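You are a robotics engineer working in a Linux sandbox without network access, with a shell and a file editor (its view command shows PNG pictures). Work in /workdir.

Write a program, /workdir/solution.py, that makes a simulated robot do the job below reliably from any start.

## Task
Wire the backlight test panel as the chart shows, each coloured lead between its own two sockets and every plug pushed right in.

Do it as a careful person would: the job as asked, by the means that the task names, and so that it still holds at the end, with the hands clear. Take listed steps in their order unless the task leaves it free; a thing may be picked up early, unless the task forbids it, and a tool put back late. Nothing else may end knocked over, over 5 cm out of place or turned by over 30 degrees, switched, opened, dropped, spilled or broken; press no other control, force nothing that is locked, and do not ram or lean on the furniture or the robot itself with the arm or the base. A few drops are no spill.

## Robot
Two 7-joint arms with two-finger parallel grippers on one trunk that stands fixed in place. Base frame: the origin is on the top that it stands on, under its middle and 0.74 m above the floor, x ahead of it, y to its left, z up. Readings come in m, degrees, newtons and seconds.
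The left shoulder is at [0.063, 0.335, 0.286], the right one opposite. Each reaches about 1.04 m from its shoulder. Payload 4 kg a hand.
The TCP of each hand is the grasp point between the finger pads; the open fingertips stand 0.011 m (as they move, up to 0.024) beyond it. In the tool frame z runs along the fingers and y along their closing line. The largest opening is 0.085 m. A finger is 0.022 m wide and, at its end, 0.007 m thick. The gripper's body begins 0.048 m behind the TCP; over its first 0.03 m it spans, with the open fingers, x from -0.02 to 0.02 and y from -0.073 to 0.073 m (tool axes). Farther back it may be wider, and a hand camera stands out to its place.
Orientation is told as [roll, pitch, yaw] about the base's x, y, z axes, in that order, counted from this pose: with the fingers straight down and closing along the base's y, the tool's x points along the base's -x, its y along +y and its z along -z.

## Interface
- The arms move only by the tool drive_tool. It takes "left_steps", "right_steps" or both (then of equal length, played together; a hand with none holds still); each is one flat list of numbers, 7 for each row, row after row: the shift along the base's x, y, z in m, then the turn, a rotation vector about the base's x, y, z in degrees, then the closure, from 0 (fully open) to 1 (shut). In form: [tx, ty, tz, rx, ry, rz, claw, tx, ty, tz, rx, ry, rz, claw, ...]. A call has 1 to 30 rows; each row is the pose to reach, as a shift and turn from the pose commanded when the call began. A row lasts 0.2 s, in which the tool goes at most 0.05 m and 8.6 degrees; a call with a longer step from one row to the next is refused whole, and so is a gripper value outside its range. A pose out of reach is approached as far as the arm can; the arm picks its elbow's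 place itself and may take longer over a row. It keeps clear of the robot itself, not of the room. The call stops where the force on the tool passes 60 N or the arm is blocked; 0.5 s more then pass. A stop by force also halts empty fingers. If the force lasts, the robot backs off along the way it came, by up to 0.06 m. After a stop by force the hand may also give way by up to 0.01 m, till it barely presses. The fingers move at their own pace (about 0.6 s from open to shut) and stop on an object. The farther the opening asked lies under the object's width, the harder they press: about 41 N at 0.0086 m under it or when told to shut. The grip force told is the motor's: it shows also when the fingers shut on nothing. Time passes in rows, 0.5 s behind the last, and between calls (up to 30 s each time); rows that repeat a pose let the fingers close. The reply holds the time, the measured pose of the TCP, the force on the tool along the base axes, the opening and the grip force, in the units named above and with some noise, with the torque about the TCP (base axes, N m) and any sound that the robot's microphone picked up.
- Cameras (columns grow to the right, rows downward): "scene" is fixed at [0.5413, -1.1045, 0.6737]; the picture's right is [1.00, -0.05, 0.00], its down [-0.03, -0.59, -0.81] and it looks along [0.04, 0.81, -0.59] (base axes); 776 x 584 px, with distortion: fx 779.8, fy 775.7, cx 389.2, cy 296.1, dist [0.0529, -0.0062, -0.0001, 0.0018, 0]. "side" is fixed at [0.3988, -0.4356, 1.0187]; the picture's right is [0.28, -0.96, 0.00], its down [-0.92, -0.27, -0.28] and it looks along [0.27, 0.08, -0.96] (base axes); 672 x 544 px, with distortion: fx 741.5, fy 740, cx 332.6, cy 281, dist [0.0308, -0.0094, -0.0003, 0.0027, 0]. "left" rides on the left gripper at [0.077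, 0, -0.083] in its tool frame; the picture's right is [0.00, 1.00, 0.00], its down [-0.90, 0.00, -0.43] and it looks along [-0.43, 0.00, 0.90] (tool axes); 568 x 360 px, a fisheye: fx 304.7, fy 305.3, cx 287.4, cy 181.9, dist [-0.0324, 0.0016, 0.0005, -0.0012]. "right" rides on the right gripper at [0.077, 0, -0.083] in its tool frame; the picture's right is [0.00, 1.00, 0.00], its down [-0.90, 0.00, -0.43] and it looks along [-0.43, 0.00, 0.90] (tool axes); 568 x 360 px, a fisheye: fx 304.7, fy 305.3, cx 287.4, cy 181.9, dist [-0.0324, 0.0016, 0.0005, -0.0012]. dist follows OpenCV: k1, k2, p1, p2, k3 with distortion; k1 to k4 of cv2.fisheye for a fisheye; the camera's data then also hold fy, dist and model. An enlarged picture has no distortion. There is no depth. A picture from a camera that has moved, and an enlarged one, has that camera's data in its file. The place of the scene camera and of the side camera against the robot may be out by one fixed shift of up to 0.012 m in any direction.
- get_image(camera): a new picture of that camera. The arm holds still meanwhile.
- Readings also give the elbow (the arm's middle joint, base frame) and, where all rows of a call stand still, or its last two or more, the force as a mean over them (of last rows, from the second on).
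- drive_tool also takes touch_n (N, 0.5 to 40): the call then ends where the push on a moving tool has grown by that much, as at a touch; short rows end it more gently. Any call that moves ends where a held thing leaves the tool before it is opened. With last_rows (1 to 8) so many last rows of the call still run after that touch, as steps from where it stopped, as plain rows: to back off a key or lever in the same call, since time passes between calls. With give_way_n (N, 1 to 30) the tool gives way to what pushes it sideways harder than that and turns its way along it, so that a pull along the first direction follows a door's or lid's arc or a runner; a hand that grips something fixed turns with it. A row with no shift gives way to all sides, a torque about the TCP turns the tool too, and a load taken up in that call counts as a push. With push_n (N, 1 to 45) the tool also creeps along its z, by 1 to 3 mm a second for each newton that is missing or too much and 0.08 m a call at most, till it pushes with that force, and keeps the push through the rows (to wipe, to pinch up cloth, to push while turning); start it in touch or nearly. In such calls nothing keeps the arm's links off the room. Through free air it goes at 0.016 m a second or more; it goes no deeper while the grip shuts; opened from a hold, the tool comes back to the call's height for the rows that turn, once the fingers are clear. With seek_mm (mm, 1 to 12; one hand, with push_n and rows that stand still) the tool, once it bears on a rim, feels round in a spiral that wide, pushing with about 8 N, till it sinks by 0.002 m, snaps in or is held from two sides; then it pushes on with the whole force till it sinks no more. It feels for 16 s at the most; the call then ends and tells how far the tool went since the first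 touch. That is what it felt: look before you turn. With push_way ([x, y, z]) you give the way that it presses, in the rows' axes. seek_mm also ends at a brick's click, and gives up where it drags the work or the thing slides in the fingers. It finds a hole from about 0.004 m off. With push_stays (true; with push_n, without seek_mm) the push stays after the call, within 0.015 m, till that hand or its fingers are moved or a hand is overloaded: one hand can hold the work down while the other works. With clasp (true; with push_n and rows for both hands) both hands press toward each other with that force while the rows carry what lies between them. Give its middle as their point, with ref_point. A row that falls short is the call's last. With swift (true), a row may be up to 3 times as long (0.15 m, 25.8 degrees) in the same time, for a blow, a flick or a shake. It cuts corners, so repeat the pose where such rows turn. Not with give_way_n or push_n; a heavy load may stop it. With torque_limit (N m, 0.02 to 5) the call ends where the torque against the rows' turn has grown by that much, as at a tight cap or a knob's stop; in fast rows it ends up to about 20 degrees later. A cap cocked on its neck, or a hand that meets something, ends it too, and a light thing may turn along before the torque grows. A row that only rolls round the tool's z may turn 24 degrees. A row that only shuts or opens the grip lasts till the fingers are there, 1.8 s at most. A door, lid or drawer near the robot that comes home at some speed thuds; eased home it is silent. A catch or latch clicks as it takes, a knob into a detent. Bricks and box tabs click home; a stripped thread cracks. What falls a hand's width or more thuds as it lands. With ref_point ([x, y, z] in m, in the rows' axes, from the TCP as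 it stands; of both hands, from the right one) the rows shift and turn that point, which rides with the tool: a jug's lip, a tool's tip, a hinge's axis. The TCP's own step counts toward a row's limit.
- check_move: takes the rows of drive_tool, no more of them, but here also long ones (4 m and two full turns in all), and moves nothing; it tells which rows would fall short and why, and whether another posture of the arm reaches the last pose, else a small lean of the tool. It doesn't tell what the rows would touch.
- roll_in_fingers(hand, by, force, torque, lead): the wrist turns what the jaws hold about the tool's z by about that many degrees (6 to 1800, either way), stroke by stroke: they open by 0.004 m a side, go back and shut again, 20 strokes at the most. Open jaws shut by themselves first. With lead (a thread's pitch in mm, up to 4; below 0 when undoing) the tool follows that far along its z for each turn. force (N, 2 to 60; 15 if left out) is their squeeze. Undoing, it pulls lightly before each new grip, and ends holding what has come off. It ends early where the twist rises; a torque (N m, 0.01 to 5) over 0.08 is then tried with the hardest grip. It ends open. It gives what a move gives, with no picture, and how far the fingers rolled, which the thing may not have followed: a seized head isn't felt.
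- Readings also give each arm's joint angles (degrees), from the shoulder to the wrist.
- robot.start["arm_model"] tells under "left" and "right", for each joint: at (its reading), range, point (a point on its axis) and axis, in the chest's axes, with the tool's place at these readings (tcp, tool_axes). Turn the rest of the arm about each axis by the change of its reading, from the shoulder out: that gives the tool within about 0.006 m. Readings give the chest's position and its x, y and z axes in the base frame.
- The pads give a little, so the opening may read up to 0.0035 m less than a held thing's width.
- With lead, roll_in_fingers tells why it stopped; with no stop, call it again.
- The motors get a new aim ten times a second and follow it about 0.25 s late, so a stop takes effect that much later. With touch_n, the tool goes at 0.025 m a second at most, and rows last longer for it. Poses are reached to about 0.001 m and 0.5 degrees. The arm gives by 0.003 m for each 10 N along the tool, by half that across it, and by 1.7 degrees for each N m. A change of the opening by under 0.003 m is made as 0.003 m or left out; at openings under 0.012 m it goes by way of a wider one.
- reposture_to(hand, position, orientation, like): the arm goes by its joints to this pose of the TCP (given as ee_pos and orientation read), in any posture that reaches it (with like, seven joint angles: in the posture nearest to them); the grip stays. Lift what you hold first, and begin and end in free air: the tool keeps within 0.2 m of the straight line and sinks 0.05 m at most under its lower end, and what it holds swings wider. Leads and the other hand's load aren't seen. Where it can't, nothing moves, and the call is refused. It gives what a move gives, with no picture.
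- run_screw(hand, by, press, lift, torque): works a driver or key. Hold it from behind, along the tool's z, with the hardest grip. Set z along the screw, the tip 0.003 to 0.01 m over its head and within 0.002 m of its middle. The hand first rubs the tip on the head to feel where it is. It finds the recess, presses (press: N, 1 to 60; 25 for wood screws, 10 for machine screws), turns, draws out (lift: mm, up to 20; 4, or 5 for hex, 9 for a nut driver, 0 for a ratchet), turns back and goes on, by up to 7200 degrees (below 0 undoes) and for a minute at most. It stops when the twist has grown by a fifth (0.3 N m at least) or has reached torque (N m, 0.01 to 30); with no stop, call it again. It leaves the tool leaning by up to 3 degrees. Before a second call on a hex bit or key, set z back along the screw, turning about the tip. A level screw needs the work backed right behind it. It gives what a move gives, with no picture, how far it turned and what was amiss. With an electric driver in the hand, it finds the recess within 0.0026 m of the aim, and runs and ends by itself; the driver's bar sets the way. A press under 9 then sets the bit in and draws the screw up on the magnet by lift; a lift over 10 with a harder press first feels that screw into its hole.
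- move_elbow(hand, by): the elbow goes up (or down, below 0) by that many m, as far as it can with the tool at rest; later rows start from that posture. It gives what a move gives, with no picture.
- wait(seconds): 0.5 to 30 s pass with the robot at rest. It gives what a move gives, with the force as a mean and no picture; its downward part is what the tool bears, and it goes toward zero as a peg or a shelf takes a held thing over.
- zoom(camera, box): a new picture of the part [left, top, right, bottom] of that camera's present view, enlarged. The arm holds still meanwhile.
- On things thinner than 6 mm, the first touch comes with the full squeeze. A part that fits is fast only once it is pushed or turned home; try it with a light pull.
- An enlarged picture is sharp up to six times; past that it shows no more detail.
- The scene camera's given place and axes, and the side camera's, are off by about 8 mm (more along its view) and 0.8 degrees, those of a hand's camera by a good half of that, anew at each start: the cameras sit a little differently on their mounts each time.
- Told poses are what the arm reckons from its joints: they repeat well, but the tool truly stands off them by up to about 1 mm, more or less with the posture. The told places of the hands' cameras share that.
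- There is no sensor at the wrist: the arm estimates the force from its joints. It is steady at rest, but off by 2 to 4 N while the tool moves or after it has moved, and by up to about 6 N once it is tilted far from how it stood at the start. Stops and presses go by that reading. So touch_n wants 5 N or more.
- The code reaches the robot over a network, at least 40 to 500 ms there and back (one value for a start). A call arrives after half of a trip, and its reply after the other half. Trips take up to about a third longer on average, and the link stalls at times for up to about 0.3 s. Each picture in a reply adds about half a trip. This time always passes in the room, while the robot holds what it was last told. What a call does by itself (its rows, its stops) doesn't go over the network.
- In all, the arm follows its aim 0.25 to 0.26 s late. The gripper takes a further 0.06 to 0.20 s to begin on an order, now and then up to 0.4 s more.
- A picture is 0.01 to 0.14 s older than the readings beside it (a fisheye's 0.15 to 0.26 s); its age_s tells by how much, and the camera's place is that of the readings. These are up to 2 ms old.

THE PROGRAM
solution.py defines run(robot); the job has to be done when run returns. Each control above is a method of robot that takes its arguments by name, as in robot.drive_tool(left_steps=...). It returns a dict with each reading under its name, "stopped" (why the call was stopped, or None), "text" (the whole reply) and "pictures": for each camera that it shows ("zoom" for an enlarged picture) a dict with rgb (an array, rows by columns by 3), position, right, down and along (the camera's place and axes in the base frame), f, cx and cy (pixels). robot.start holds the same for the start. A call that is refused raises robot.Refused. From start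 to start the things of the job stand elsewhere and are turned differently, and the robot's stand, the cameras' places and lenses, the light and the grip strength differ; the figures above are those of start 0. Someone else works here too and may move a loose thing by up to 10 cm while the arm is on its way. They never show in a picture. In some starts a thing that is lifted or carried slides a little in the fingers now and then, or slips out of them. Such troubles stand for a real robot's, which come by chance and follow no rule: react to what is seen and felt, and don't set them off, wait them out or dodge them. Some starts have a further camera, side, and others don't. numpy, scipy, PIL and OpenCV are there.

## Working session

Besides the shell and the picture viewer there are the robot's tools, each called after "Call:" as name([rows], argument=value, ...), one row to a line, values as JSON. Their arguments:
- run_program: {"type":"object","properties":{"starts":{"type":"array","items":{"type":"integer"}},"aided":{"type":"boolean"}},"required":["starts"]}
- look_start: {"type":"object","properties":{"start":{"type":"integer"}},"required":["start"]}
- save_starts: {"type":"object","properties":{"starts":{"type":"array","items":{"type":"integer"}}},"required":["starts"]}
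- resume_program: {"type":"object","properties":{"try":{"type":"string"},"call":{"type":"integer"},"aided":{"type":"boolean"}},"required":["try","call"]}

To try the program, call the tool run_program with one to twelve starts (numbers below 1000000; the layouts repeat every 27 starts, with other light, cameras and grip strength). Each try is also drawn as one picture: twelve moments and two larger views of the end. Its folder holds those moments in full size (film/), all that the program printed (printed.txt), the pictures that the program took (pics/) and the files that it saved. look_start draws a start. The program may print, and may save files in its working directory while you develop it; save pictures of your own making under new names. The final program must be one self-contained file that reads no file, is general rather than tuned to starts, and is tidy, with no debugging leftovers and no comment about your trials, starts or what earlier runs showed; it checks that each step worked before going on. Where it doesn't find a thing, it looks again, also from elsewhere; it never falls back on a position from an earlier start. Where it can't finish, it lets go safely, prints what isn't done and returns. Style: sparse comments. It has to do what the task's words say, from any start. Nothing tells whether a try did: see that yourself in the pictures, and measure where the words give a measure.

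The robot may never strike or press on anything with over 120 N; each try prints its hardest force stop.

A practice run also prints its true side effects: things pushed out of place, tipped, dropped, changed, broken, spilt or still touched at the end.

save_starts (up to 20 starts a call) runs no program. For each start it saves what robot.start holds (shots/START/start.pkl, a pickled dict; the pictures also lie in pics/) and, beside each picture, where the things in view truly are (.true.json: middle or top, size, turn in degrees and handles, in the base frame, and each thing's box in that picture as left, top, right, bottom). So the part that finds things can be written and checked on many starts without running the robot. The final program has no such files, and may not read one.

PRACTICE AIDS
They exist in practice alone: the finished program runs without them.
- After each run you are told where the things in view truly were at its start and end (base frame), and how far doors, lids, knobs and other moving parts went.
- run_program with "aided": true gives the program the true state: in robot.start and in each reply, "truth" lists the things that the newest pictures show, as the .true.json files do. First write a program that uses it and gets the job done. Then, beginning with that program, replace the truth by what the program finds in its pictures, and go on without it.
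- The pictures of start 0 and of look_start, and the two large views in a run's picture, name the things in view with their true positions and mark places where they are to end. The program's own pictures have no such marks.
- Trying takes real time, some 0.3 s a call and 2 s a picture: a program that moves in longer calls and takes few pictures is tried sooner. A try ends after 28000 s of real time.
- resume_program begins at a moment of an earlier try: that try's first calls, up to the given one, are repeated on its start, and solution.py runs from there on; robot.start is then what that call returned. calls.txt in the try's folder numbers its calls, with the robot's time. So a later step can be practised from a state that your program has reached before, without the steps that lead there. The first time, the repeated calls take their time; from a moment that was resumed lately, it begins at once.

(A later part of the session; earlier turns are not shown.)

```bash
cd /workdir && wc -l src.py && sed -n 1,420p src.py
```

```text
1161 src.py
"""Wires the backlight test panel as its chart shows.

The right hand's camera is calibrated on the sockets, reads the chart and finds the plugs.
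Each plug is gripped at a slant where it lies, turned upright and pushed in from the front.
"""
import itertools
from contextlib import suppress

import cv2
import numpy as np
from scipy import ndimage
from scipy.optimize import least_squares
from scipy.spatial.transform import Rotation

X, Y, UP = np.eye(3)
FINGERS_DOWN = np.diag([-1.0, 1.0, -1.0])
FULL_OPENING = 0.085
FINGER_TIP, FINGER_HALF = 0.024, 0.011
WRIST_BACK, WRIST_REACH = 0.31, (0.26, 0.715)

# Panel frame: origin on the table under the middle of the socket row, x along it, y to the back.
MODULE_X = (-0.15, -0.05, 0.05, 0.15)
MODULE_RGB = np.array([(65, 65, 67), (144, 143, 141), (244, 235, 201), (70, 115, 167)], float)
SOCKET_X = [middle + side for middle in MODULE_X for side in (-0.022, 0.022)]
PANEL_TOP, COLLAR = 0.042, 0.0078
RED_MARKS = [(x, 0, PANEL_TOP) for x in SOCKET_X[::2]] + [(x, 0.062, PANEL_TOP) for x in (-0.173, -0.155)]
BOARD = ((-0.205, -0.032, 0.0), (0.205, 0.092, 0.012))
MODULES = ((-0.194, -0.022, 0.0), (0.194, 0.082, PANEL_TOP))
FITTINGS = ((-0.14, 0.045, 0.0), (-0.015, 0.075, 0.06))
BEHIND = ((-0.33, 0.11, 0.0), (0.33, 0.4, 0.27))

# Plug frame: origin where the pin leaves the body, z along the pin.
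PIN, BODY, BOOT, BODY_HALF = 0.0165, 0.030, 0.0105, 0.006
GRIP_BACK = 0.0265
LEAD_SPAN = 0.24

HUES = {"red": (-18, 14, 0.45), "yellow": (40, 64, 0.5),
        "green": (105, 160, 0.33), "blue": (219, 240, 0.42)}


class Setback(Exception):
    """A step did not work; the job may go on after a new look."""


class OutOfReach(Setback):
    """A move was not begun."""


# ---------------------------------------------------------------- geometry

def unit(v):
    return np.asarray(v, float) / np.linalg.norm(v)


def turn(axis, degrees):
    return Rotation.from_rotvec(np.asarray(axis) * degrees, degrees=True).as_matrix()


def axes(z, x):
    """Rotation whose z is as given and whose x is as near as can be to the given one."""
    z = unit(z)
    x = unit(x - (x @ z) * z)
    return np.column_stack([x, np.cross(z, x), z])


def lattice(low, high, step):
    ticks = [np.linspace(a, b, int(np.ceil((b - a) / step - 1e-6)) + 1) for a, b in zip(low, high)]
    return np.stack(np.meshgrid(*ticks, indexing="ij"), -1)


def gap_to_box(points, box):
    return np.maximum(np.subtract(box[0], points), np.subtract(points, box[1])).max(-1)


class Pose:
    def __init__(self, p=(0, 0, 0), R=np.eye(3)):
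        self.p, self.R = np.array(p, float), R
        self.x, self.y, self.z = R.T

    def __matmul__(self, other):
        return Pose(self(other.p), self.R @ other.R)

    def __call__(self, points):
        return np.asarray(points) @ self.R.T + self.p

    def local(self, points):
        return (np.asarray(points) - self.p) @ self.R

    def inverse(self):
        return Pose(-self.p @ self.R, self.R.T)

    def shifted(self, by):
        return Pose(self.p + by, self.R)

    def nudged(self, six):
        return self @ Pose(six[:3], cv2.Rodrigues(np.array(six[3:6], float))[0])


def flat_pose(x, y, degrees):
    return Pose((x, y, 0), turn(UP, degrees))


def heading(pose):
    return np.degrees(np.arctan2(pose.x[1], pose.x[0]))


def middle_of(plug):
    return plug((0, 0, -BODY / 2))


def steps(start, goal, shift, degrees, long_way=False):
    """Poses along a straight line; the tool swings the shortest way and rolls either way round."""
    normal = np.cross(start.z, goal.z) + 1e-12
    swing = np.degrees(np.arctan2(np.linalg.norm(normal), start.z @ goal.z))
    rest = (turn(unit(normal), swing) @ start.R).T @ goal.R
    roll = np.degrees(np.arctan2(rest[1, 0], rest[0, 0]))
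    if long_way:
        roll -= np.copysign(360, roll)
    count = max(np.linalg.norm(goal.p - start.p) / shift, np.hypot(swing, roll) / degrees, 1)
    return [Pose(start.p + t * (goal.p - start.p),
                 turn(unit(normal), t * swing) @ start.R @ turn(UP, t * roll))
            for t in np.linspace(0, 1, int(np.ceil(count)) + 1)[1:]]


def grip_pose(slant, depth):
    """The tool in the plug's frame: slant to the pin, lowest finger corner depth past its axis."""
    R = axes(turn(Y, -slant) @ UP, -UP)
    return Pose((-depth, 0, -GRIP_BACK) - R @ (FINGER_HALF, 0, FINGER_TIP), R)


USUAL_HOLD = grip_pose(68, 0.0045).inverse()


def squared(held):
    """A plug's pose in the tool's frame once the pads have centred it and turned it flat."""
    return Pose(held.p * (1, 0, 1), axes(held.z * (1, 0, 1), -UP))


def raised(tool, by):
    return tool.shifted(by * unit(UP - tool.z))


def hand_points(opening):
    """Points that fill the gripper, its camera and the wrist, in the tool's frame."""
    pad = opening / 2
    boxes = [((-0.011, pad, -0.014), (0.011, pad + 0.007, FINGER_TIP), 0.007),
             ((-0.008, pad, -0.018), (0.008, pad + 0.013, 0.014), 0.013),
             ((-0.014, pad, -0.04), (0.014, pad + 0.032, -0.02), 0.016),
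             ((-0.02, 0, -0.09), (0.02, 0.068, -0.055), 0.024),
             ((-0.056, 0, -0.125), (0.1, 0.016, -0.086), 0.02),
             ((-0.04, 0, -0.18), (0.085, 0.045, -0.125), 0.03)]
    half = np.vstack([lattice(*box).reshape(-1, 3) for box in boxes])
    return np.vstack([half, half * (1, -1, 1)])


# ---------------------------------------------------------------- pictures

class View:
    def __init__(self, picture, mount_error=np.zeros(6), white=np.ones(3)):
        self.data, self.white = picture, white
        self.rgb = np.asarray(picture["rgb"], np.float32)
        told_axes = np.column_stack([picture[key] for key in ("right", "down", "along")])
        self.told = Pose(picture["position"], Rotation.from_matrix(told_axes).as_matrix())
        self.pose = self.told.nudged(mount_error)
        self.f = picture["f"]
        self.centre = np.array([picture["cx"], picture["cy"]])
        self._masks, self._edges = {}, {}

    def image_of(self, local):
        xy = local[..., :2] / np.maximum(local[..., 2:], 1e-3)
        r = np.linalg.norm(xy, axis=-1, keepdims=True) + 1e-12
        if "dist" in self.data:
            k1, k2 = self.data["dist"][:2]
            t = np.arctan(r) if self.data.get("model") == "fisheye" else np.minimum(r, 1.5)
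            xy = xy * t * (1 + k1 * t ** 2 + k2 * t ** 4) / r
        return self.centre + xy * (self.f, self.data.get("fy", self.f))

    def project(self, points):
        return self.image_of(self.pose.local(points))

    def shows(self, point):
        pixel = self.project(point)
        return np.all((pixel > 0) & (pixel < self.rgb.shape[1::-1]))

    def ray(self, pixel):
        return unit(self.pose.R @ np.append((pixel - self.centre) / self.f, 1))

    def at_height(self, pixel, z):
        ray = self.ray(pixel)
        return self.pose.p + ray * (z - self.pose.p[2]) / ray[2]

    def pixel_size(self, point):
        return self.pose.local(point)[2] / self.f

    def sample(self, points, image=None):
        """The picture's values at a two-dimensional array of points."""
        pixels = self.project(points).astype(np.float32)
        return cv2.remap(self.rgb if image is None else image, pixels, None, cv2.INTER_LINEAR)

    def mask(self, colour):
        if not self._masks:
            smooth = cv2.GaussianBlur(self.rgb / np.float32(255 * self.white), (0, 0), 0.7)
            hue, saturation, value = cv2.split(cv2.cvtColor(smooth, cv2.COLOR_RGB2HSV))
            for name, (low, high, least) in HUES.items():
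                found = ((hue - low) % 360 < high - low) & (saturation > least) & (value > 0.13)
                self._masks[name] = cv2.medianBlur(found.astype(np.uint8), 3)
        return self._masks[colour]

    def edge_distance(self, colour, near):
        """Pixels to the colour's outline, negative inside; glints and crossing cords are bridged."""
        if colour not in self._edges:
            size = int(0.007 / self.pixel_size(near)) | 1
            closed = cv2.morphologyEx(self.mask(colour), cv2.MORPH_CLOSE, np.ones((size, size)))
            others = sum(self.mask(name) for name in HUES if name != colour)
            mask = self.mask(colour) | (closed & cv2.dilate(others, np.ones((5, 5))))
            gaps, _ = ndimage.label(1 - mask)
            mask[~np.isin(gaps, gaps[cv2.distanceTransform(1 - mask, cv2.DIST_L2, 3) > size / 6])] = 1
            outside, inside = (cv2.distanceTransform(m, cv2.DIST_L2, 5) for m in (1 - mask, mask))
            signed = np.clip(outside - inside + mask - 0.5, -500, 500)
            self._edges[colour] = cv2.GaussianBlur(signed, (0, 0), 1)
        return self._edges[colour]


def find_panel(view):
    """The likeliest rough pose of the panel in a picture, and how well it matches."""
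    step = 0.004
    patch = lattice((-0.192, -0.02, PANEL_TOP), (0.192, 0.08, PANEL_TOP), step)[:, :, 0]
    x, y = patch[..., 0], patch[..., 1]
    looks = np.full(patch.shape, 70, np.float32)
    for middle, rgb in zip(MODULE_X, MODULE_RGB):
        looks[abs(x - middle) < 0.044] = rgb
        looks[np.hypot(x - middle + 0.022, y) < 0.0075] = (200, 60, 55)
        looks[np.hypot(x - middle - 0.022, y) < 0.0075] = 65
    looks[(abs(y - 0.06) < 0.009) & ((x > 0.107) | (abs(x + 0.05) < 0.03))] = 235
    looks = cv2.GaussianBlur(looks, (0, 0), 0.8)

    def match(about, reach):
        area = about(lattice((-reach, -reach, PANEL_TOP), (reach, reach, PANEL_TOP), step)[:, :, 0])
        seen = view.sample(area)
        scores = cv2.matchTemplate(vivid(seen), vivid(looks), cv2.TM_CCOEFF_NORMED)
        i, j = np.unravel_index(scores.argmax(), scores.shape)
        return scores[i, j], Pose(area[i, j] - about.R @ patch[0, 0], about.R)

    def vivid(rgb):
        return rgb - 0.65 * rgb.mean(-1, keepdims=True)

    def best(matches):
        return max(matches, key=lambda found: found[0])

    _, pose = best(match(flat_pose(0.55, -0.25, angle), 0.6) for angle in range(-180, 1, 8))
    return best(match(flat_pose(*pose.p[:2], heading(pose) + more), 0.24) for more in range(-6, 7))


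def find_socket(view, panel, index, reach):
    """The middle of an empty socket, by its silver ring, within reach of where it should be."""
    step, half = 0.00025, 20
    spot = np.array([SOCKET_X[index], 0, PANEL_TOP])
    radius = step * np.hypot(*np.mgrid[-half:half + 1, -half:half + 1])
    looks = np.where(abs(radius - 0.0027) < 0.0004, 200, 60).astype(np.float32)
    looks = cv2.GaussianBlur(looks, (0, 0), max(0.8 * view.pixel_size(panel(spot)) / step, 1))
    margin = np.array([1, 1, 0]) * (reach + half * step)
    area = panel(lattice(spot - margin, spot + margin, step)[:, :, 0])
    seen = cv2.GaussianBlur(view.sample(area)[..., 1], (0, 0), 0.7)
    scores = cv2.matchTemplate(seen, looks, cv2.TM_CCOEFF_NORMED)
    i, j = np.unravel_index(scores.argmax(), scores.shape)
    return area[i + half, j + half] if scores[i, j] > 0.68 else None


def find_collar(view, panel, index, reach):
    """The middle of a socket with a plug in it, by the bright rim that shows round the plug."""
    rays = np.array([turn(UP, side + angle) @ -Y for side in (-90, 0, 90) for angle in range(-24, 25, 4)])
    spot = np.array([SOCKET_X[index], 0, PANEL_TOP])
    margin = (reach, reach, 0)
    places = lattice(spot - margin, spot + margin, 0.0002).reshape(-1, 1, 3)
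    band = max(0.0008, 2 * view.pixel_size(panel(spot)))
    rim, inner = (view.sample(panel(places + r * rays))[..., 1] for r in (COLLAR, COLLAR - band))
    scores = np.clip(np.log((rim + 10) / (inner + 10)), -0.5, 0.5).mean(1)
    if scores.max() < 0.25:
        return None
    best = places[scores.argmax(), 0]
    good = places[scores > scores.max() - 0.03, 0]
    return panel(good[np.linalg.norm(good - best, axis=1) < 0.0015].mean(0))


def socket_sightings(views, panel, reach, filled=()):
    found = [(view, k, (find_collar if k in filled else find_socket)(view, panel, k, reach))
             for view in views for k in range(8) if view.shows(panel((SOCKET_X[k], 0, PANEL_TOP)))]
    return [sighting for sighting in found if sighting[2] is not None]


def fit_panel(panel, sightings):
    """The panel's pose by its sockets, or None unless four of them agree."""
    if len(sightings) < 4:
        return None
    spots = np.array([(SOCKET_X[k], 0, PANEL_TOP) for _, k, _ in sightings])
    seen = np.array([point for _, _, point in sightings])

    def moved(v):
        return panel @ flat_pose(v[0] / 1000, v[1] / 1000, v[2])

    def misfit(v):
        return np.append(1000 * (moved(v)(spots) - seen), v * (0.02, 0.02, 0.1))

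    pose = moved(least_squares(misfit, np.zeros(3), loss="soft_l1", f_scale=0.5).x)
    agree = np.linalg.norm(pose(spots) - seen, axis=1) < 0.002
    return pose if len(set(spots[agree, 0])) >= 4 else None


def calibrate(panel, sightings):
    """The hand camera's error on its mount, the panel's pose, and the misfit left in mm."""
    pixels = [view.project(point) for view, _, point in sightings]

    def unpack(v):
        return v[:6] / 1000, panel @ flat_pose(v[6] / 1000, v[7] / 1000, v[8])

    def misfit(v):
        error, pose = unpack(v)
        out = [v[:6] * np.repeat([0.05, 0.03], 3)]
        for (view, k, point), pixel in zip(sightings, pixels):
            local = view.told.nudged(error).local(pose((SOCKET_X[k], 0, PANEL_TOP)))
            out.append((view.image_of(local) - pixel) * view.pixel_size(point) * 1000)
        return np.concatenate(out)

    fit = least_squares(misfit, np.zeros(9), loss="soft_l1", f_scale=0.4)
    return (*unpack(fit.x), np.percentile(abs(fit.fun), 75))


def thick_parts(view, colour, near, radius):
    """The two end pixels of each patch of the colour that a disc of this radius fits into."""
    cores = view.edge_distance(colour, near) < -radius / view.pixel_size(near)
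    labels, count = ndimage.label(cores, np.ones((3, 3)))
    for label in range(1, count + 1):
        pixels = np.argwhere(labels == label)[:, ::-1]
        if len(pixels) > 3:
            middle = pixels.mean(0)
            way = np.linalg.eigh(np.cov(pixels.T))[1][:, 1]
            along = (pixels - middle) @ way
            yield np.array([middle + along.min() * way, middle + along.max() * way])


def read_chart(view, near):
    """The colour that the chart shows at each socket, or None."""
    size = view.pixel_size(near)
    dots = [(ends.mean(0), colour) for colour in HUES
            for ends in thick_parts(view, colour, near, 0.0038)
            if np.linalg.norm(ends[1] - ends[0]) * size < 0.016]
    dots.sort(key=lambda dot: dot[0][0])
    for (first, _), (last, _) in itertools.combinations(dots, 2):
        across = unit(last - first)[::-1] * (1, -1)
        row = [dot for dot in dots if abs((dot[0] - first) @ across) * size < 0.004]
        if sorted(colour for _, colour in row) != sorted(2 * list(HUES)):
            continue
        pixels = np.array([pixel for pixel, _ in row])
        gaps = np.linalg.norm(np.diff(pixels, axis=0), axis=1)
        if gaps.max() > 2 * gaps.min():
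            continue
        between = ((pixels[0::2] + pixels[1::2]) / 2).astype(int)
        boxes = cv2.blur(view.rgb, (5, 5))[between[:, 1], between[:, 0]] / view.white
        boxes *= MODULE_RGB.mean() / boxes.mean()
        order = min(itertools.permutations(range(4)),
                    key=lambda picks: np.linalg.norm(boxes[list(picks)] - MODULE_RGB))
        return [row[2 * box + side][1] for box in order for side in (0, 1)]
    return None


def plug_shape():
    """Surface points of the plug's two convex parts: the rounded body and the boot."""
    rounding = 0.0017
    ball = np.array([unit(v) for v in itertools.product((-1, 0, 1), repeat=3) if any(v)])
    flat = BODY_HALF - rounding
    corners = itertools.product((-flat, flat), (-flat, flat), (-rounding, rounding - BODY))
    ring = np.array([turn(UP, angle) @ X for angle in range(0, 360, 20)])
    return (np.vstack([corner + rounding * ball for corner in corners]),
            np.vstack([0.004 * ring - BODY * UP, 0.0024 * ring - (BODY + BOOT) * UP]))


PLUG_SHAPE = plug_shape()


def plug_outline(view, plug):
    """Evenly spread points of the plug, in its frame, that lie on its outline in the view."""
    size = view.pixel_size(plug.p)
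    rims, hulls = [], []
    for part in PLUG_SHAPE:
        pixels = view.project(plug(part)).astype(np.float32)
        loop = cv2.convexHull(pixels, returnPoints=False).ravel()
        hulls.append(pixels[loop])
        loop = np.append(loop, loop[0])
        run = np.append(0, np.linalg.norm(np.diff(pixels[loop], axis=0), axis=1).cumsum())
        ticks = np.arange(0, run[-1], 0.001 / size)
        rims.append(np.column_stack([np.interp(ticks, run, c) for c in part[loop].T]))
    return np.array([point for rim, other in zip(rims, hulls[::-1])
                     for point, pixel in zip(rim, view.project(plug(rim)))
                     if point[2] > 0.0005 - BODY - BOOT
                     and cv2.pointPolygonTest(other, tuple(pixel), False) < 0])


def fit_plug(views, colour, guess, slack, trusted=None):
    """Fits the plug's outline to the views. Slack is in mm and degrees, along and about its axes.

    Gives the pose and the share of the outline that the pictures bear out.
    """
    scale = np.multiply(slack, np.repeat([0.001, np.pi / 180], 3))
    to_middle = Pose(-UP * BODY / 2)

    def posed(v):
        return (guess @ to_middle).nudged(v * scale) @ to_middle.inverse()

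    def off_edge(v):
        plug = posed(v)
        return np.concatenate([
            1000 * view.pixel_size(guess.p) * ndimage.map_coordinates(
                view.edge_distance(colour, guess.p), view.project(plug(rim)).T[::-1],
                output=float, order=1, mode="nearest")
            for view, rim in zip(views, rims)])

    v = np.zeros(6)
    for softness in (4, 2, 1, 0.5, 0.3):
        rims = [plug_outline(view, posed(v)) for view in views]
        if trusted:
```

```bash
cd /workdir && sed -n 420,800p src.py
```

```text
        if trusted:
            rims = [rim[trusted(rim)] for rim in rims]
        for _ in range(4):
            off = off_edge(v)
            slopes = np.column_stack([(off_edge(v + 0.01 * e) - off) / 0.01 for e in np.eye(6)])
            weighted = slopes.T / (1 + (off / softness) ** 2)
            change = np.linalg.solve(weighted @ slopes + 0.3 * np.eye(6), weighted @ off + 0.3 * v)
            v -= change / max(1, abs(change).max())
    return posed(v), np.mean(abs(off_edge(v)) < 0.45 + 700 * views[0].pixel_size(guess.p))


def plug_along(middle, way):
    return Pose(middle + unit(way) * BODY / 2, axes(way, UP + 1e-3 * X))


def clear_of_pads(rim):
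    return (abs(rim[:, 1]) < 0.005) | (rim[:, 2] < 0.003 - BODY)


def clear_of_collar(rim):
    return rim[:, 2] < -0.008


def best_fit(views, colour, guesses, slack, trusted=None):
    fits = [fit_plug(views, colour, guess, slack, trusted) for guess in guesses]
    return max(fits, key=lambda fit: fit[1], default=(None, 0))


def spot_plugs(views, colour, near):
    """Rough poses of what may be plugs of a colour lying on the table, and how well each fits."""
    fits = []
    for view in views:
        for ends in thick_parts(view, colour, near, 0.0042):
            a, b = (view.at_height(pixel, BODY_HALF) for pixel in ends)
            if np.linalg.norm(b - a) < 0.05:
                guesses = [plug_along((a + b) / 2, way) for way in (b - a, a - b)]
                fits.append(best_fit([view], colour, guesses, (4, 6, 6, 20, 10, 20)))
    plugs = []
    for plug, share in sorted(fits, key=lambda fit: -fit[1]):
        if all(np.linalg.norm(middle_of(plug) - middle_of(other)) > 0.011 for other, _ in plugs):
            plugs.append((plug, share))
    return plugs


def standing_plug(view, colour, socket, facing):
    """The pose of the plug that stands in a socket, or None."""
    guesses = [Pose(socket + above * UP, axes(-UP, turn(UP, twist) @ facing))
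               for above in (0, 0.005, 0.011) for twist in (0, -30, 30)]
    plug, share = best_fit([view], colour, guesses, (0.1, 0.05, 5, 0.5, 0.2, 15),
                           clear_of_collar if colour == "red" else None)
    return plug if share > 0.6 and plug.p[2] - socket[2] < PIN - 0.002 else None


def crossing(views, pixels):
    """The point nearest to the rays through the pixels, and how far it misses them."""
    rays = [view.ray(pixel) for view, pixel in zip(views, pixels)]
    across = [np.eye(3) - np.outer(ray, ray) for ray in rays]
    point = np.linalg.solve(sum(across), sum(a @ view.pose.p for a, view in zip(across, views)))
    return point, np.linalg.norm(across[0] @ (point - views[0].pose.p))


def locate_plug(views, colour, near):
    """The full pose of the plug that two views show nearest to a place, or None."""
    found = []
    parts = [list(thick_parts(view, colour, near, 0.0045)) for view in views]
    for first, second in itertools.product(*parts):
        middle, miss = crossing(views, [first.mean(0), second.mean(0)])
        if miss > 0.005 or not -0.02 < middle[2] < 0.12:
            continue
        guesses = []
        for ends in (second, second[::-1]):
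            a, b = (crossing(views, pair)[0] for pair in zip(first, ends))
            guesses += [plug_along(middle, way) @ Pose(R=turn(UP, roll))
                        for way in (b - a, a - b) for roll in (-20, 20)]
        plug, share = best_fit(views, colour, guesses, (6, 6, 6, 20, 20, 30))
        if share > 0.62:
            found.append(plug)
    return min(found, key=lambda plug: np.linalg.norm(middle_of(plug) - near), default=None)


def clutter_near(views, colour, plug):
    """Points round a plug that may be taken up by cords or other plugs."""
    middle = middle_of(plug)
    low = np.maximum(middle - (0.036, 0.036, 0.015), (-np.inf, -np.inf, 0.001))
    points = lattice(low, middle + (0.036, 0.036, 0.02), 0.0015)
    points = points.reshape(len(points), -1, 3)
    seen = {name: np.array([view.sample(points, view.mask(name)) > 0 for view in views])
            for name in HUES}
    taken = seen[colour].all(0) & (np.linalg.norm(plug.local(points)[..., :2], axis=-1) > 0.013)
    for name in set(HUES) - {colour}:
        taken |= seen[name].any(0) & (seen[name] | seen[colour]).all(0)
    return points[taken]


# ---------------------------------------------------------------- arms

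class Arm:
    """One arm. Rows count from the pose last commanded, so that pose is kept as the aim."""

    def __init__(self, robot, hand):
        self.robot, self.hand, self.reply = robot, hand, robot.start
        self.aim = self.measured()
        self.closure = 0.0
        self.heard = ""
        chest = Pose(robot.start["chest position"], np.transpose(robot.start["chest axes"]))
        self.shoulder = chest(robot.start["arm_model"][hand]["point"][1])

    def reading(self, name):
        return np.array(self.reply[f"{self.hand}_{name}"])

    def measured(self):
        turned = Rotation.from_euler("xyz", self.reading("orientation"), degrees=True)
        return Pose(self.reading("ee_pos"), turned.as_matrix() @ FINGERS_DOWN)

    def spans(self, pose):
        stretch = np.linalg.norm(pose(-UP * WRIST_BACK) - self.shoulder)
        return WRIST_REACH[0] < stretch < WRIST_REACH[1]

    def rows(self, poses):
        flat, last = [], np.zeros(3)
        for pose in poses:
            turned = Rotation.from_matrix(pose.R @ self.aim.R.T).as_rotvec(degrees=True)
            if np.linalg.norm(turned - last) > 180:
                turned -= 360 * unit(turned + 1e-9)
            flat += [*(pose.p - self.aim.p), *turned, self.closure]
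            last = turned
        return {f"{self.hand}_steps": [float(value) for value in flat]}

    def play(self, poses, **options):
        """Runs the poses as rows; tells whether all of them ran."""
        for first in range(0, len(poses), 18):
            part = poses[first:first + 18]
            self.reply = self.robot.drive_tool(**self.rows(part), **options)
            self.heard += str(self.reply.get("heard", ""))
            if self.reply["stopped"] or "out of reach" in self.reply["text"]:
                self.aim = self.measured()
                return False
            self.aim = part[-1]
        return True

    def route(self, goals):
        """For each leg, whether to roll the long way round; None if the arm can't get there."""
        legs = list(zip([self.aim] + goals, goals))
        turning = [np.trace(a.R.T @ b.R) < 2.95 for a, b in legs]
        choices = itertools.product(*[(False, True) if turns else (False,) for turns in turning])
        for ways in sorted(choices, key=lambda ways: ways[::-1]):
            poses = [pose for leg, way in zip(legs, ways) for pose in steps(*leg, 0.5, 35, way)]
            try:
                if "would fall short" not in self.robot.check_move(**self.rows(poses))["text"]:
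                    return ways
            except self.robot.Refused:
                pass
        return None

    def line(self, goal, step=0.03, long_way=False, **options):
        return self.play(steps(self.aim, goal, step, 7.5, long_way) + [goal], **options)

    def move(self, goal, step=0.04, then=()):
        """Goes to the goal through free air, in a posture from which the later poses are reached."""
        ways = self.route([goal, *then])
        if ways is None:
            raise OutOfReach("the arm does not reach there")
        if not self.line(goal, step, ways[0]):
            raise Setback(f"a move ended early: {self.reply['stopped']}")

    def set_opening(self, opening):
        """The fingers go to this opening with the next move."""
        self.closure = 1 - opening / FULL_OPENING

    def grip(self, opening):
        self.set_opening(opening)
        self.play([self.aim] * 3)

    def holds_plug(self):
        return self.closure == 1 and 0.009 < self.reading("opening") < 0.0185


# ---------------------------------------------------------------- the job

class Job:
    def __init__(self, robot):
        self.robot = robot
        self.arm, self.helper = Arm(robot, "right"), Arm(robot, "left")
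        self.lens = View(robot.start["pictures"]["right"])
        self.mount = self.arm.aim.inverse() @ self.lens.told
        self.mount_error, self.white = np.zeros(6), np.ones(3)
        self.panel = self.wiring = self.cords = self.held = None
        self.seated, self.doubtful, self.freed = set(), set(), set()
        self.failures, self.pushed = [], []

    def socket(self, index, above=0.0, before=0.0):
        return self.panel((SOCKET_X[index], -before, PANEL_TOP + above))

    def open_sockets(self, colour=None):
        return [k for k in range(8)
                if k not in self.seated and (colour is None or self.wiring[k] == colour)]

    # ---- looking

    def viewpoint(self, eye, target, spin=0):
        """The tool's pose that puts its camera at the eye, as steep as the field of view allows."""
        down = turn(UP, spin) @ -self.panel.y

        def camera(along):
            return Pose(eye, axes(along, np.cross(down, along)))

        straight = camera(target - eye)
        steep = straight.R.T @ (0.2 * down - UP)
        aside = np.clip(steep / steep[2], (-0.3, 0, 1), (0.3, 0.3, 1))
        return camera(straight.R @ aside) @ self.mount.inverse()

    def zoom(self, target, half):
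        local = (self.arm.aim @ self.mount).nudged(self.mount_error).local(target)
        pixels = self.lens.image_of(local + half * np.array([X, -X, Y, -Y]))
        corners = np.clip([pixels.min(0), pixels.max(0)], 0, self.lens.rgb.shape[1::-1])
        reply = self.robot.zoom(camera="right", box=[int(round(v)) for v in corners.ravel()])
        return View(reply["pictures"]["zoom"], self.mount_error, self.white)

    def whole_view(self):
        picture = self.robot.get_image(camera="right")["pictures"]["right"]
        return View(picture, self.mount_error, self.white)

    def look(self, eye, target, half, spin=0):
        self.arm.move(self.viewpoint(eye, target, spin))
        return self.zoom(target, half)

    def panel_candidates(self):
        def ranked(pictures):
            found = [find_panel(View(picture)) for picture in pictures.values()]
            return [pose for score, pose in sorted(found, key=lambda f: -f[0]) if score > 0.68]

        yield from ranked(self.robot.start["pictures"])
        for bearing in (0, 35, -35):
            place = self.arm.shoulder * (1, 1, 0) + turn(UP, bearing) @ (0.5, 0, 0.42)
            self.arm.move(Pose(place, turn(UP, bearing + 60) @ FINGERS_DOWN))
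            for camera in ("right", "scene"):
                yield from ranked(self.robot.get_image(camera=camera)["pictures"])

    def measure_panel(self):
        for self.panel in self.panel_candidates():
            try:
                return self.calibrate_camera()
            except Setback as setback:
                print(f"Looking again: {setback}.")
        raise Setback("the panel was not found")

    def calibrate_camera(self):
        """Looks at the sockets from all round, then from where the hand will be when it plugs."""
        def settle():
            if len(sightings) < 10:
                raise Setback("too few sockets were seen")
            error, panel, misfit = calibrate(self.panel, sightings)
            print("  calib", len(sightings), 1000 * error, panel.p, heading(panel), misfit)  # DEV
            if misfit > 1.0:
                raise Setback("the views of the sockets disagree")
            self.mount_error, self.panel = error, panel

        sightings, views = [], []
        for eye, x, spin in (((0.0, -0.18, 0.33), 0.1, -170), ((-0.05, -0.24, 0.24), -0.1, -160),
                             ((0.17, -0.1, 0.29), 0.1, -90), ((-0.12, -0.08, 0.28), -0.1, -20),
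                             ((-0.1, -0.1, 0.3), 0.0, 50)):
            views.append(self.look(self.panel(eye), self.panel((x, 0, PANEL_TOP)), 0.115, spin))
            if len(views) == 1:
                self.panel = find_panel(self.whole_view())[1]
            sightings += socket_sightings(views[-1:], self.panel, 0.018)
        settle()
        table = self.panel(lattice((-0.18, -0.08, 0), (-0.02, -0.045, 0), 0.002)[:, :, 0])
        grey = np.median(views[1].sample(table), axis=(0, 1))
        self.white = grey / grey[1]
        for module in (1, 2):
            target = self.panel((MODULE_X[module], 0, PANEL_TOP))
            self.arm.move(self.upright(USUAL_HOLD, target + 0.04 * UP), 0.03)
            close = socket_sightings([self.zoom(target, 0.04)], self.panel, 0.008)
            if not close:
                raise Setback("the panel has moved")
            sightings += 3 * close
        settle()

    def study_chart(self):
        readings = []
        for x, before in ((0, 0.1), (0.04, 0.13), (-0.08, 0.12), (0.12, 0.12), (0, 0.17)):
            target = self.panel((x, 0.2, 0.15))
            wiring = read_chart(self.look(self.panel((x, -before, 0.42)), target, 0.27), target)
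            if wiring and wiring in readings:
                self.wiring = wiring
                return
            readings.append(wiring)
        raise Setback("the chart could not be read")

    def overlook(self, x=0.0, y=-0.11):
        return self.viewpoint(self.panel((x, y, 0.45)), self.panel((x, y - 0.1, 0)))

    def survey(self, x=0.0, y=-0.11):
        """Looks over the table, and brings the places of the panel and the cords up to date."""
        self.arm.set_opening(FULL_OPENING)
        self.arm.move(self.overlook(x, y))
        views = [self.zoom(self.panel((x + side, y + 0.01, 0)), 0.2) for side in (-0.17, 0.17)]
        panel = fit_panel(self.panel, socket_sightings(views, self.panel, 0.005, self.seated))
        if panel is None:
            _, rough = find_panel(self.whole_view())
            panel = fit_panel(rough, socket_sightings(views, rough, 0.008, self.seated))
        if panel is None:
            raise Setback("the panel's sockets are not in sight")
        self.panel = panel
        self.cords = {colour: self.pieces(views, colour) for colour in HUES}
        return views

    def loose_plugs(self, views, colour):
        """The likeliest places of a lead's loose plugs, each with a doubt of 0 or more."""
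        eye = views[0].pose.p
        known = [self.socket(k, BODY / 2) for k in self.seated if self.wiring[k] == colour]
        if colour == "red":
            known += list(self.panel(RED_MARKS))
        found = []
        for plug, share in spot_plugs(views, colour, self.panel((0, -0.13, 0))):
            x, y, _ = self.panel.local(middle_of(plug))
            sight = unit(middle_of(plug) - eye)
            doubt = 20 * max(0, 0.65 - share)
            doubt += 1.5 * sum(np.linalg.norm(middle_of(plug) - p) < 0.02 for p in self.failures)
            doubt += 6 * any(np.linalg.norm(np.cross(p - eye, sight)) < 0.011 for p in known)
            if abs(x) < 0.45 and y < 0.14 and share > 0.25:
                found.append((plug, doubt))
        return sorted(found, key=lambda plug: plug[1])[:len(self.open_sockets(colour))]

    def pieces(self, views, colour):
        """The separate stretches in which a lead shows on the table, as points of the panel's frame."""
        area = lattice((-0.36, -0.32, 0.003), (0.33, 0.06, 0.003), 0.001)[:, :, 0]
        seen = sum(view.sample(self.panel(area), view.mask(colour)) for view in views) > 0
        labels, count = ndimage.label(seen & (gap_to_box(area, BOARD) > -0.003), np.ones((3, 3)))
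        stretches = [area[labels == label] for label in range(1, count + 1)]
        return [points for points in stretches if len(points) > 60]

    def look_closely(self, colour, rough):
        """The plug's full pose and the clutter beside it, from two views across its length."""
        target = middle_of(rough)
        across = unit(np.cross(rough.z, UP))
        eyes = [target + 0.29 * unit(UP + lean * turn(UP, bearing) @ X)
                for lean in (0.15, 0.45, 0.7) for bearing in range(0, 360, 20)]
        eyes = [eye for eye in eyes if self.panel.local(eye)[1] < 0.03
                and self.arm.spans(self.viewpoint(eye, target))]
        if len(eyes) < 2:
            raise Setback(f"a {colour} plug is out of reach")
        views = []
        for side in (across, -across, -1.6 * self.panel.y, 0 * across):
            wanted = target + 0.26 * UP + 0.11 * side
            eye = min(eyes, key=lambda eye: np.linalg.norm(eye - wanted) + sum(
                2 * max(0, 0.16 - np.linalg.norm(eye - view.pose.p)) for view in views))
            views.append(self.look(eye, target + 0.015 * UP, 0.065))
            for earlier in views[:-1]:
                plug = locate_plug([earlier, views[-1]], colour, target)
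                if plug is not None and not any(
                        np.linalg.norm(plug.p - self.socket(k)) < 0.008 for k in self.seated):
                    return plug, clutter_near(views, colour, plug)
        raise Setback(f"a {colour} plug is not where it was seen")

    # ---- planning

    def pinned(self, colour):
        """Whether the lead's cord runs under the panel's board."""
        ends = sum(gap_to_box(piece, BOARD).min() < 0.011 for piece in self.cords[colour])
        return ends > 1 and len(self.open_sockets(colour)) == 2

    def choose(self, views):
        """The next plug and its socket: begun leads first, then leads that lie on top."""
        options = []
        for colour in HUES:
            found, sockets = self.loose_plugs(views, colour), self.open_sockets(colour)
            pair = [plug for plug, doubt in found if doubt < 3]
            covered = len(self.cords[colour]) - 1 if len(sockets) == 2 else -3
            for (plug, doubt), k in itertools.product(found, sockets):
                cost = doubt + covered + self.awkwardness(plug, k, pair) + len(sockets) - len(pair)
                options.append((cost, plug, k))
        if not options:
            raise Setback("no loose plug is in sight")
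        return min(options, key=lambda option: option[0])[1:]

    def awkwardness(self, plug, index, pair):
        """Low for leads near the panel whose other plug will be left lying well."""
        here = self.panel.local(middle_of(plug))[:2]
        socket = np.array([SOCKET_X[index], 0])
        cost = 0.5 * np.linalg.norm(here - socket)
```

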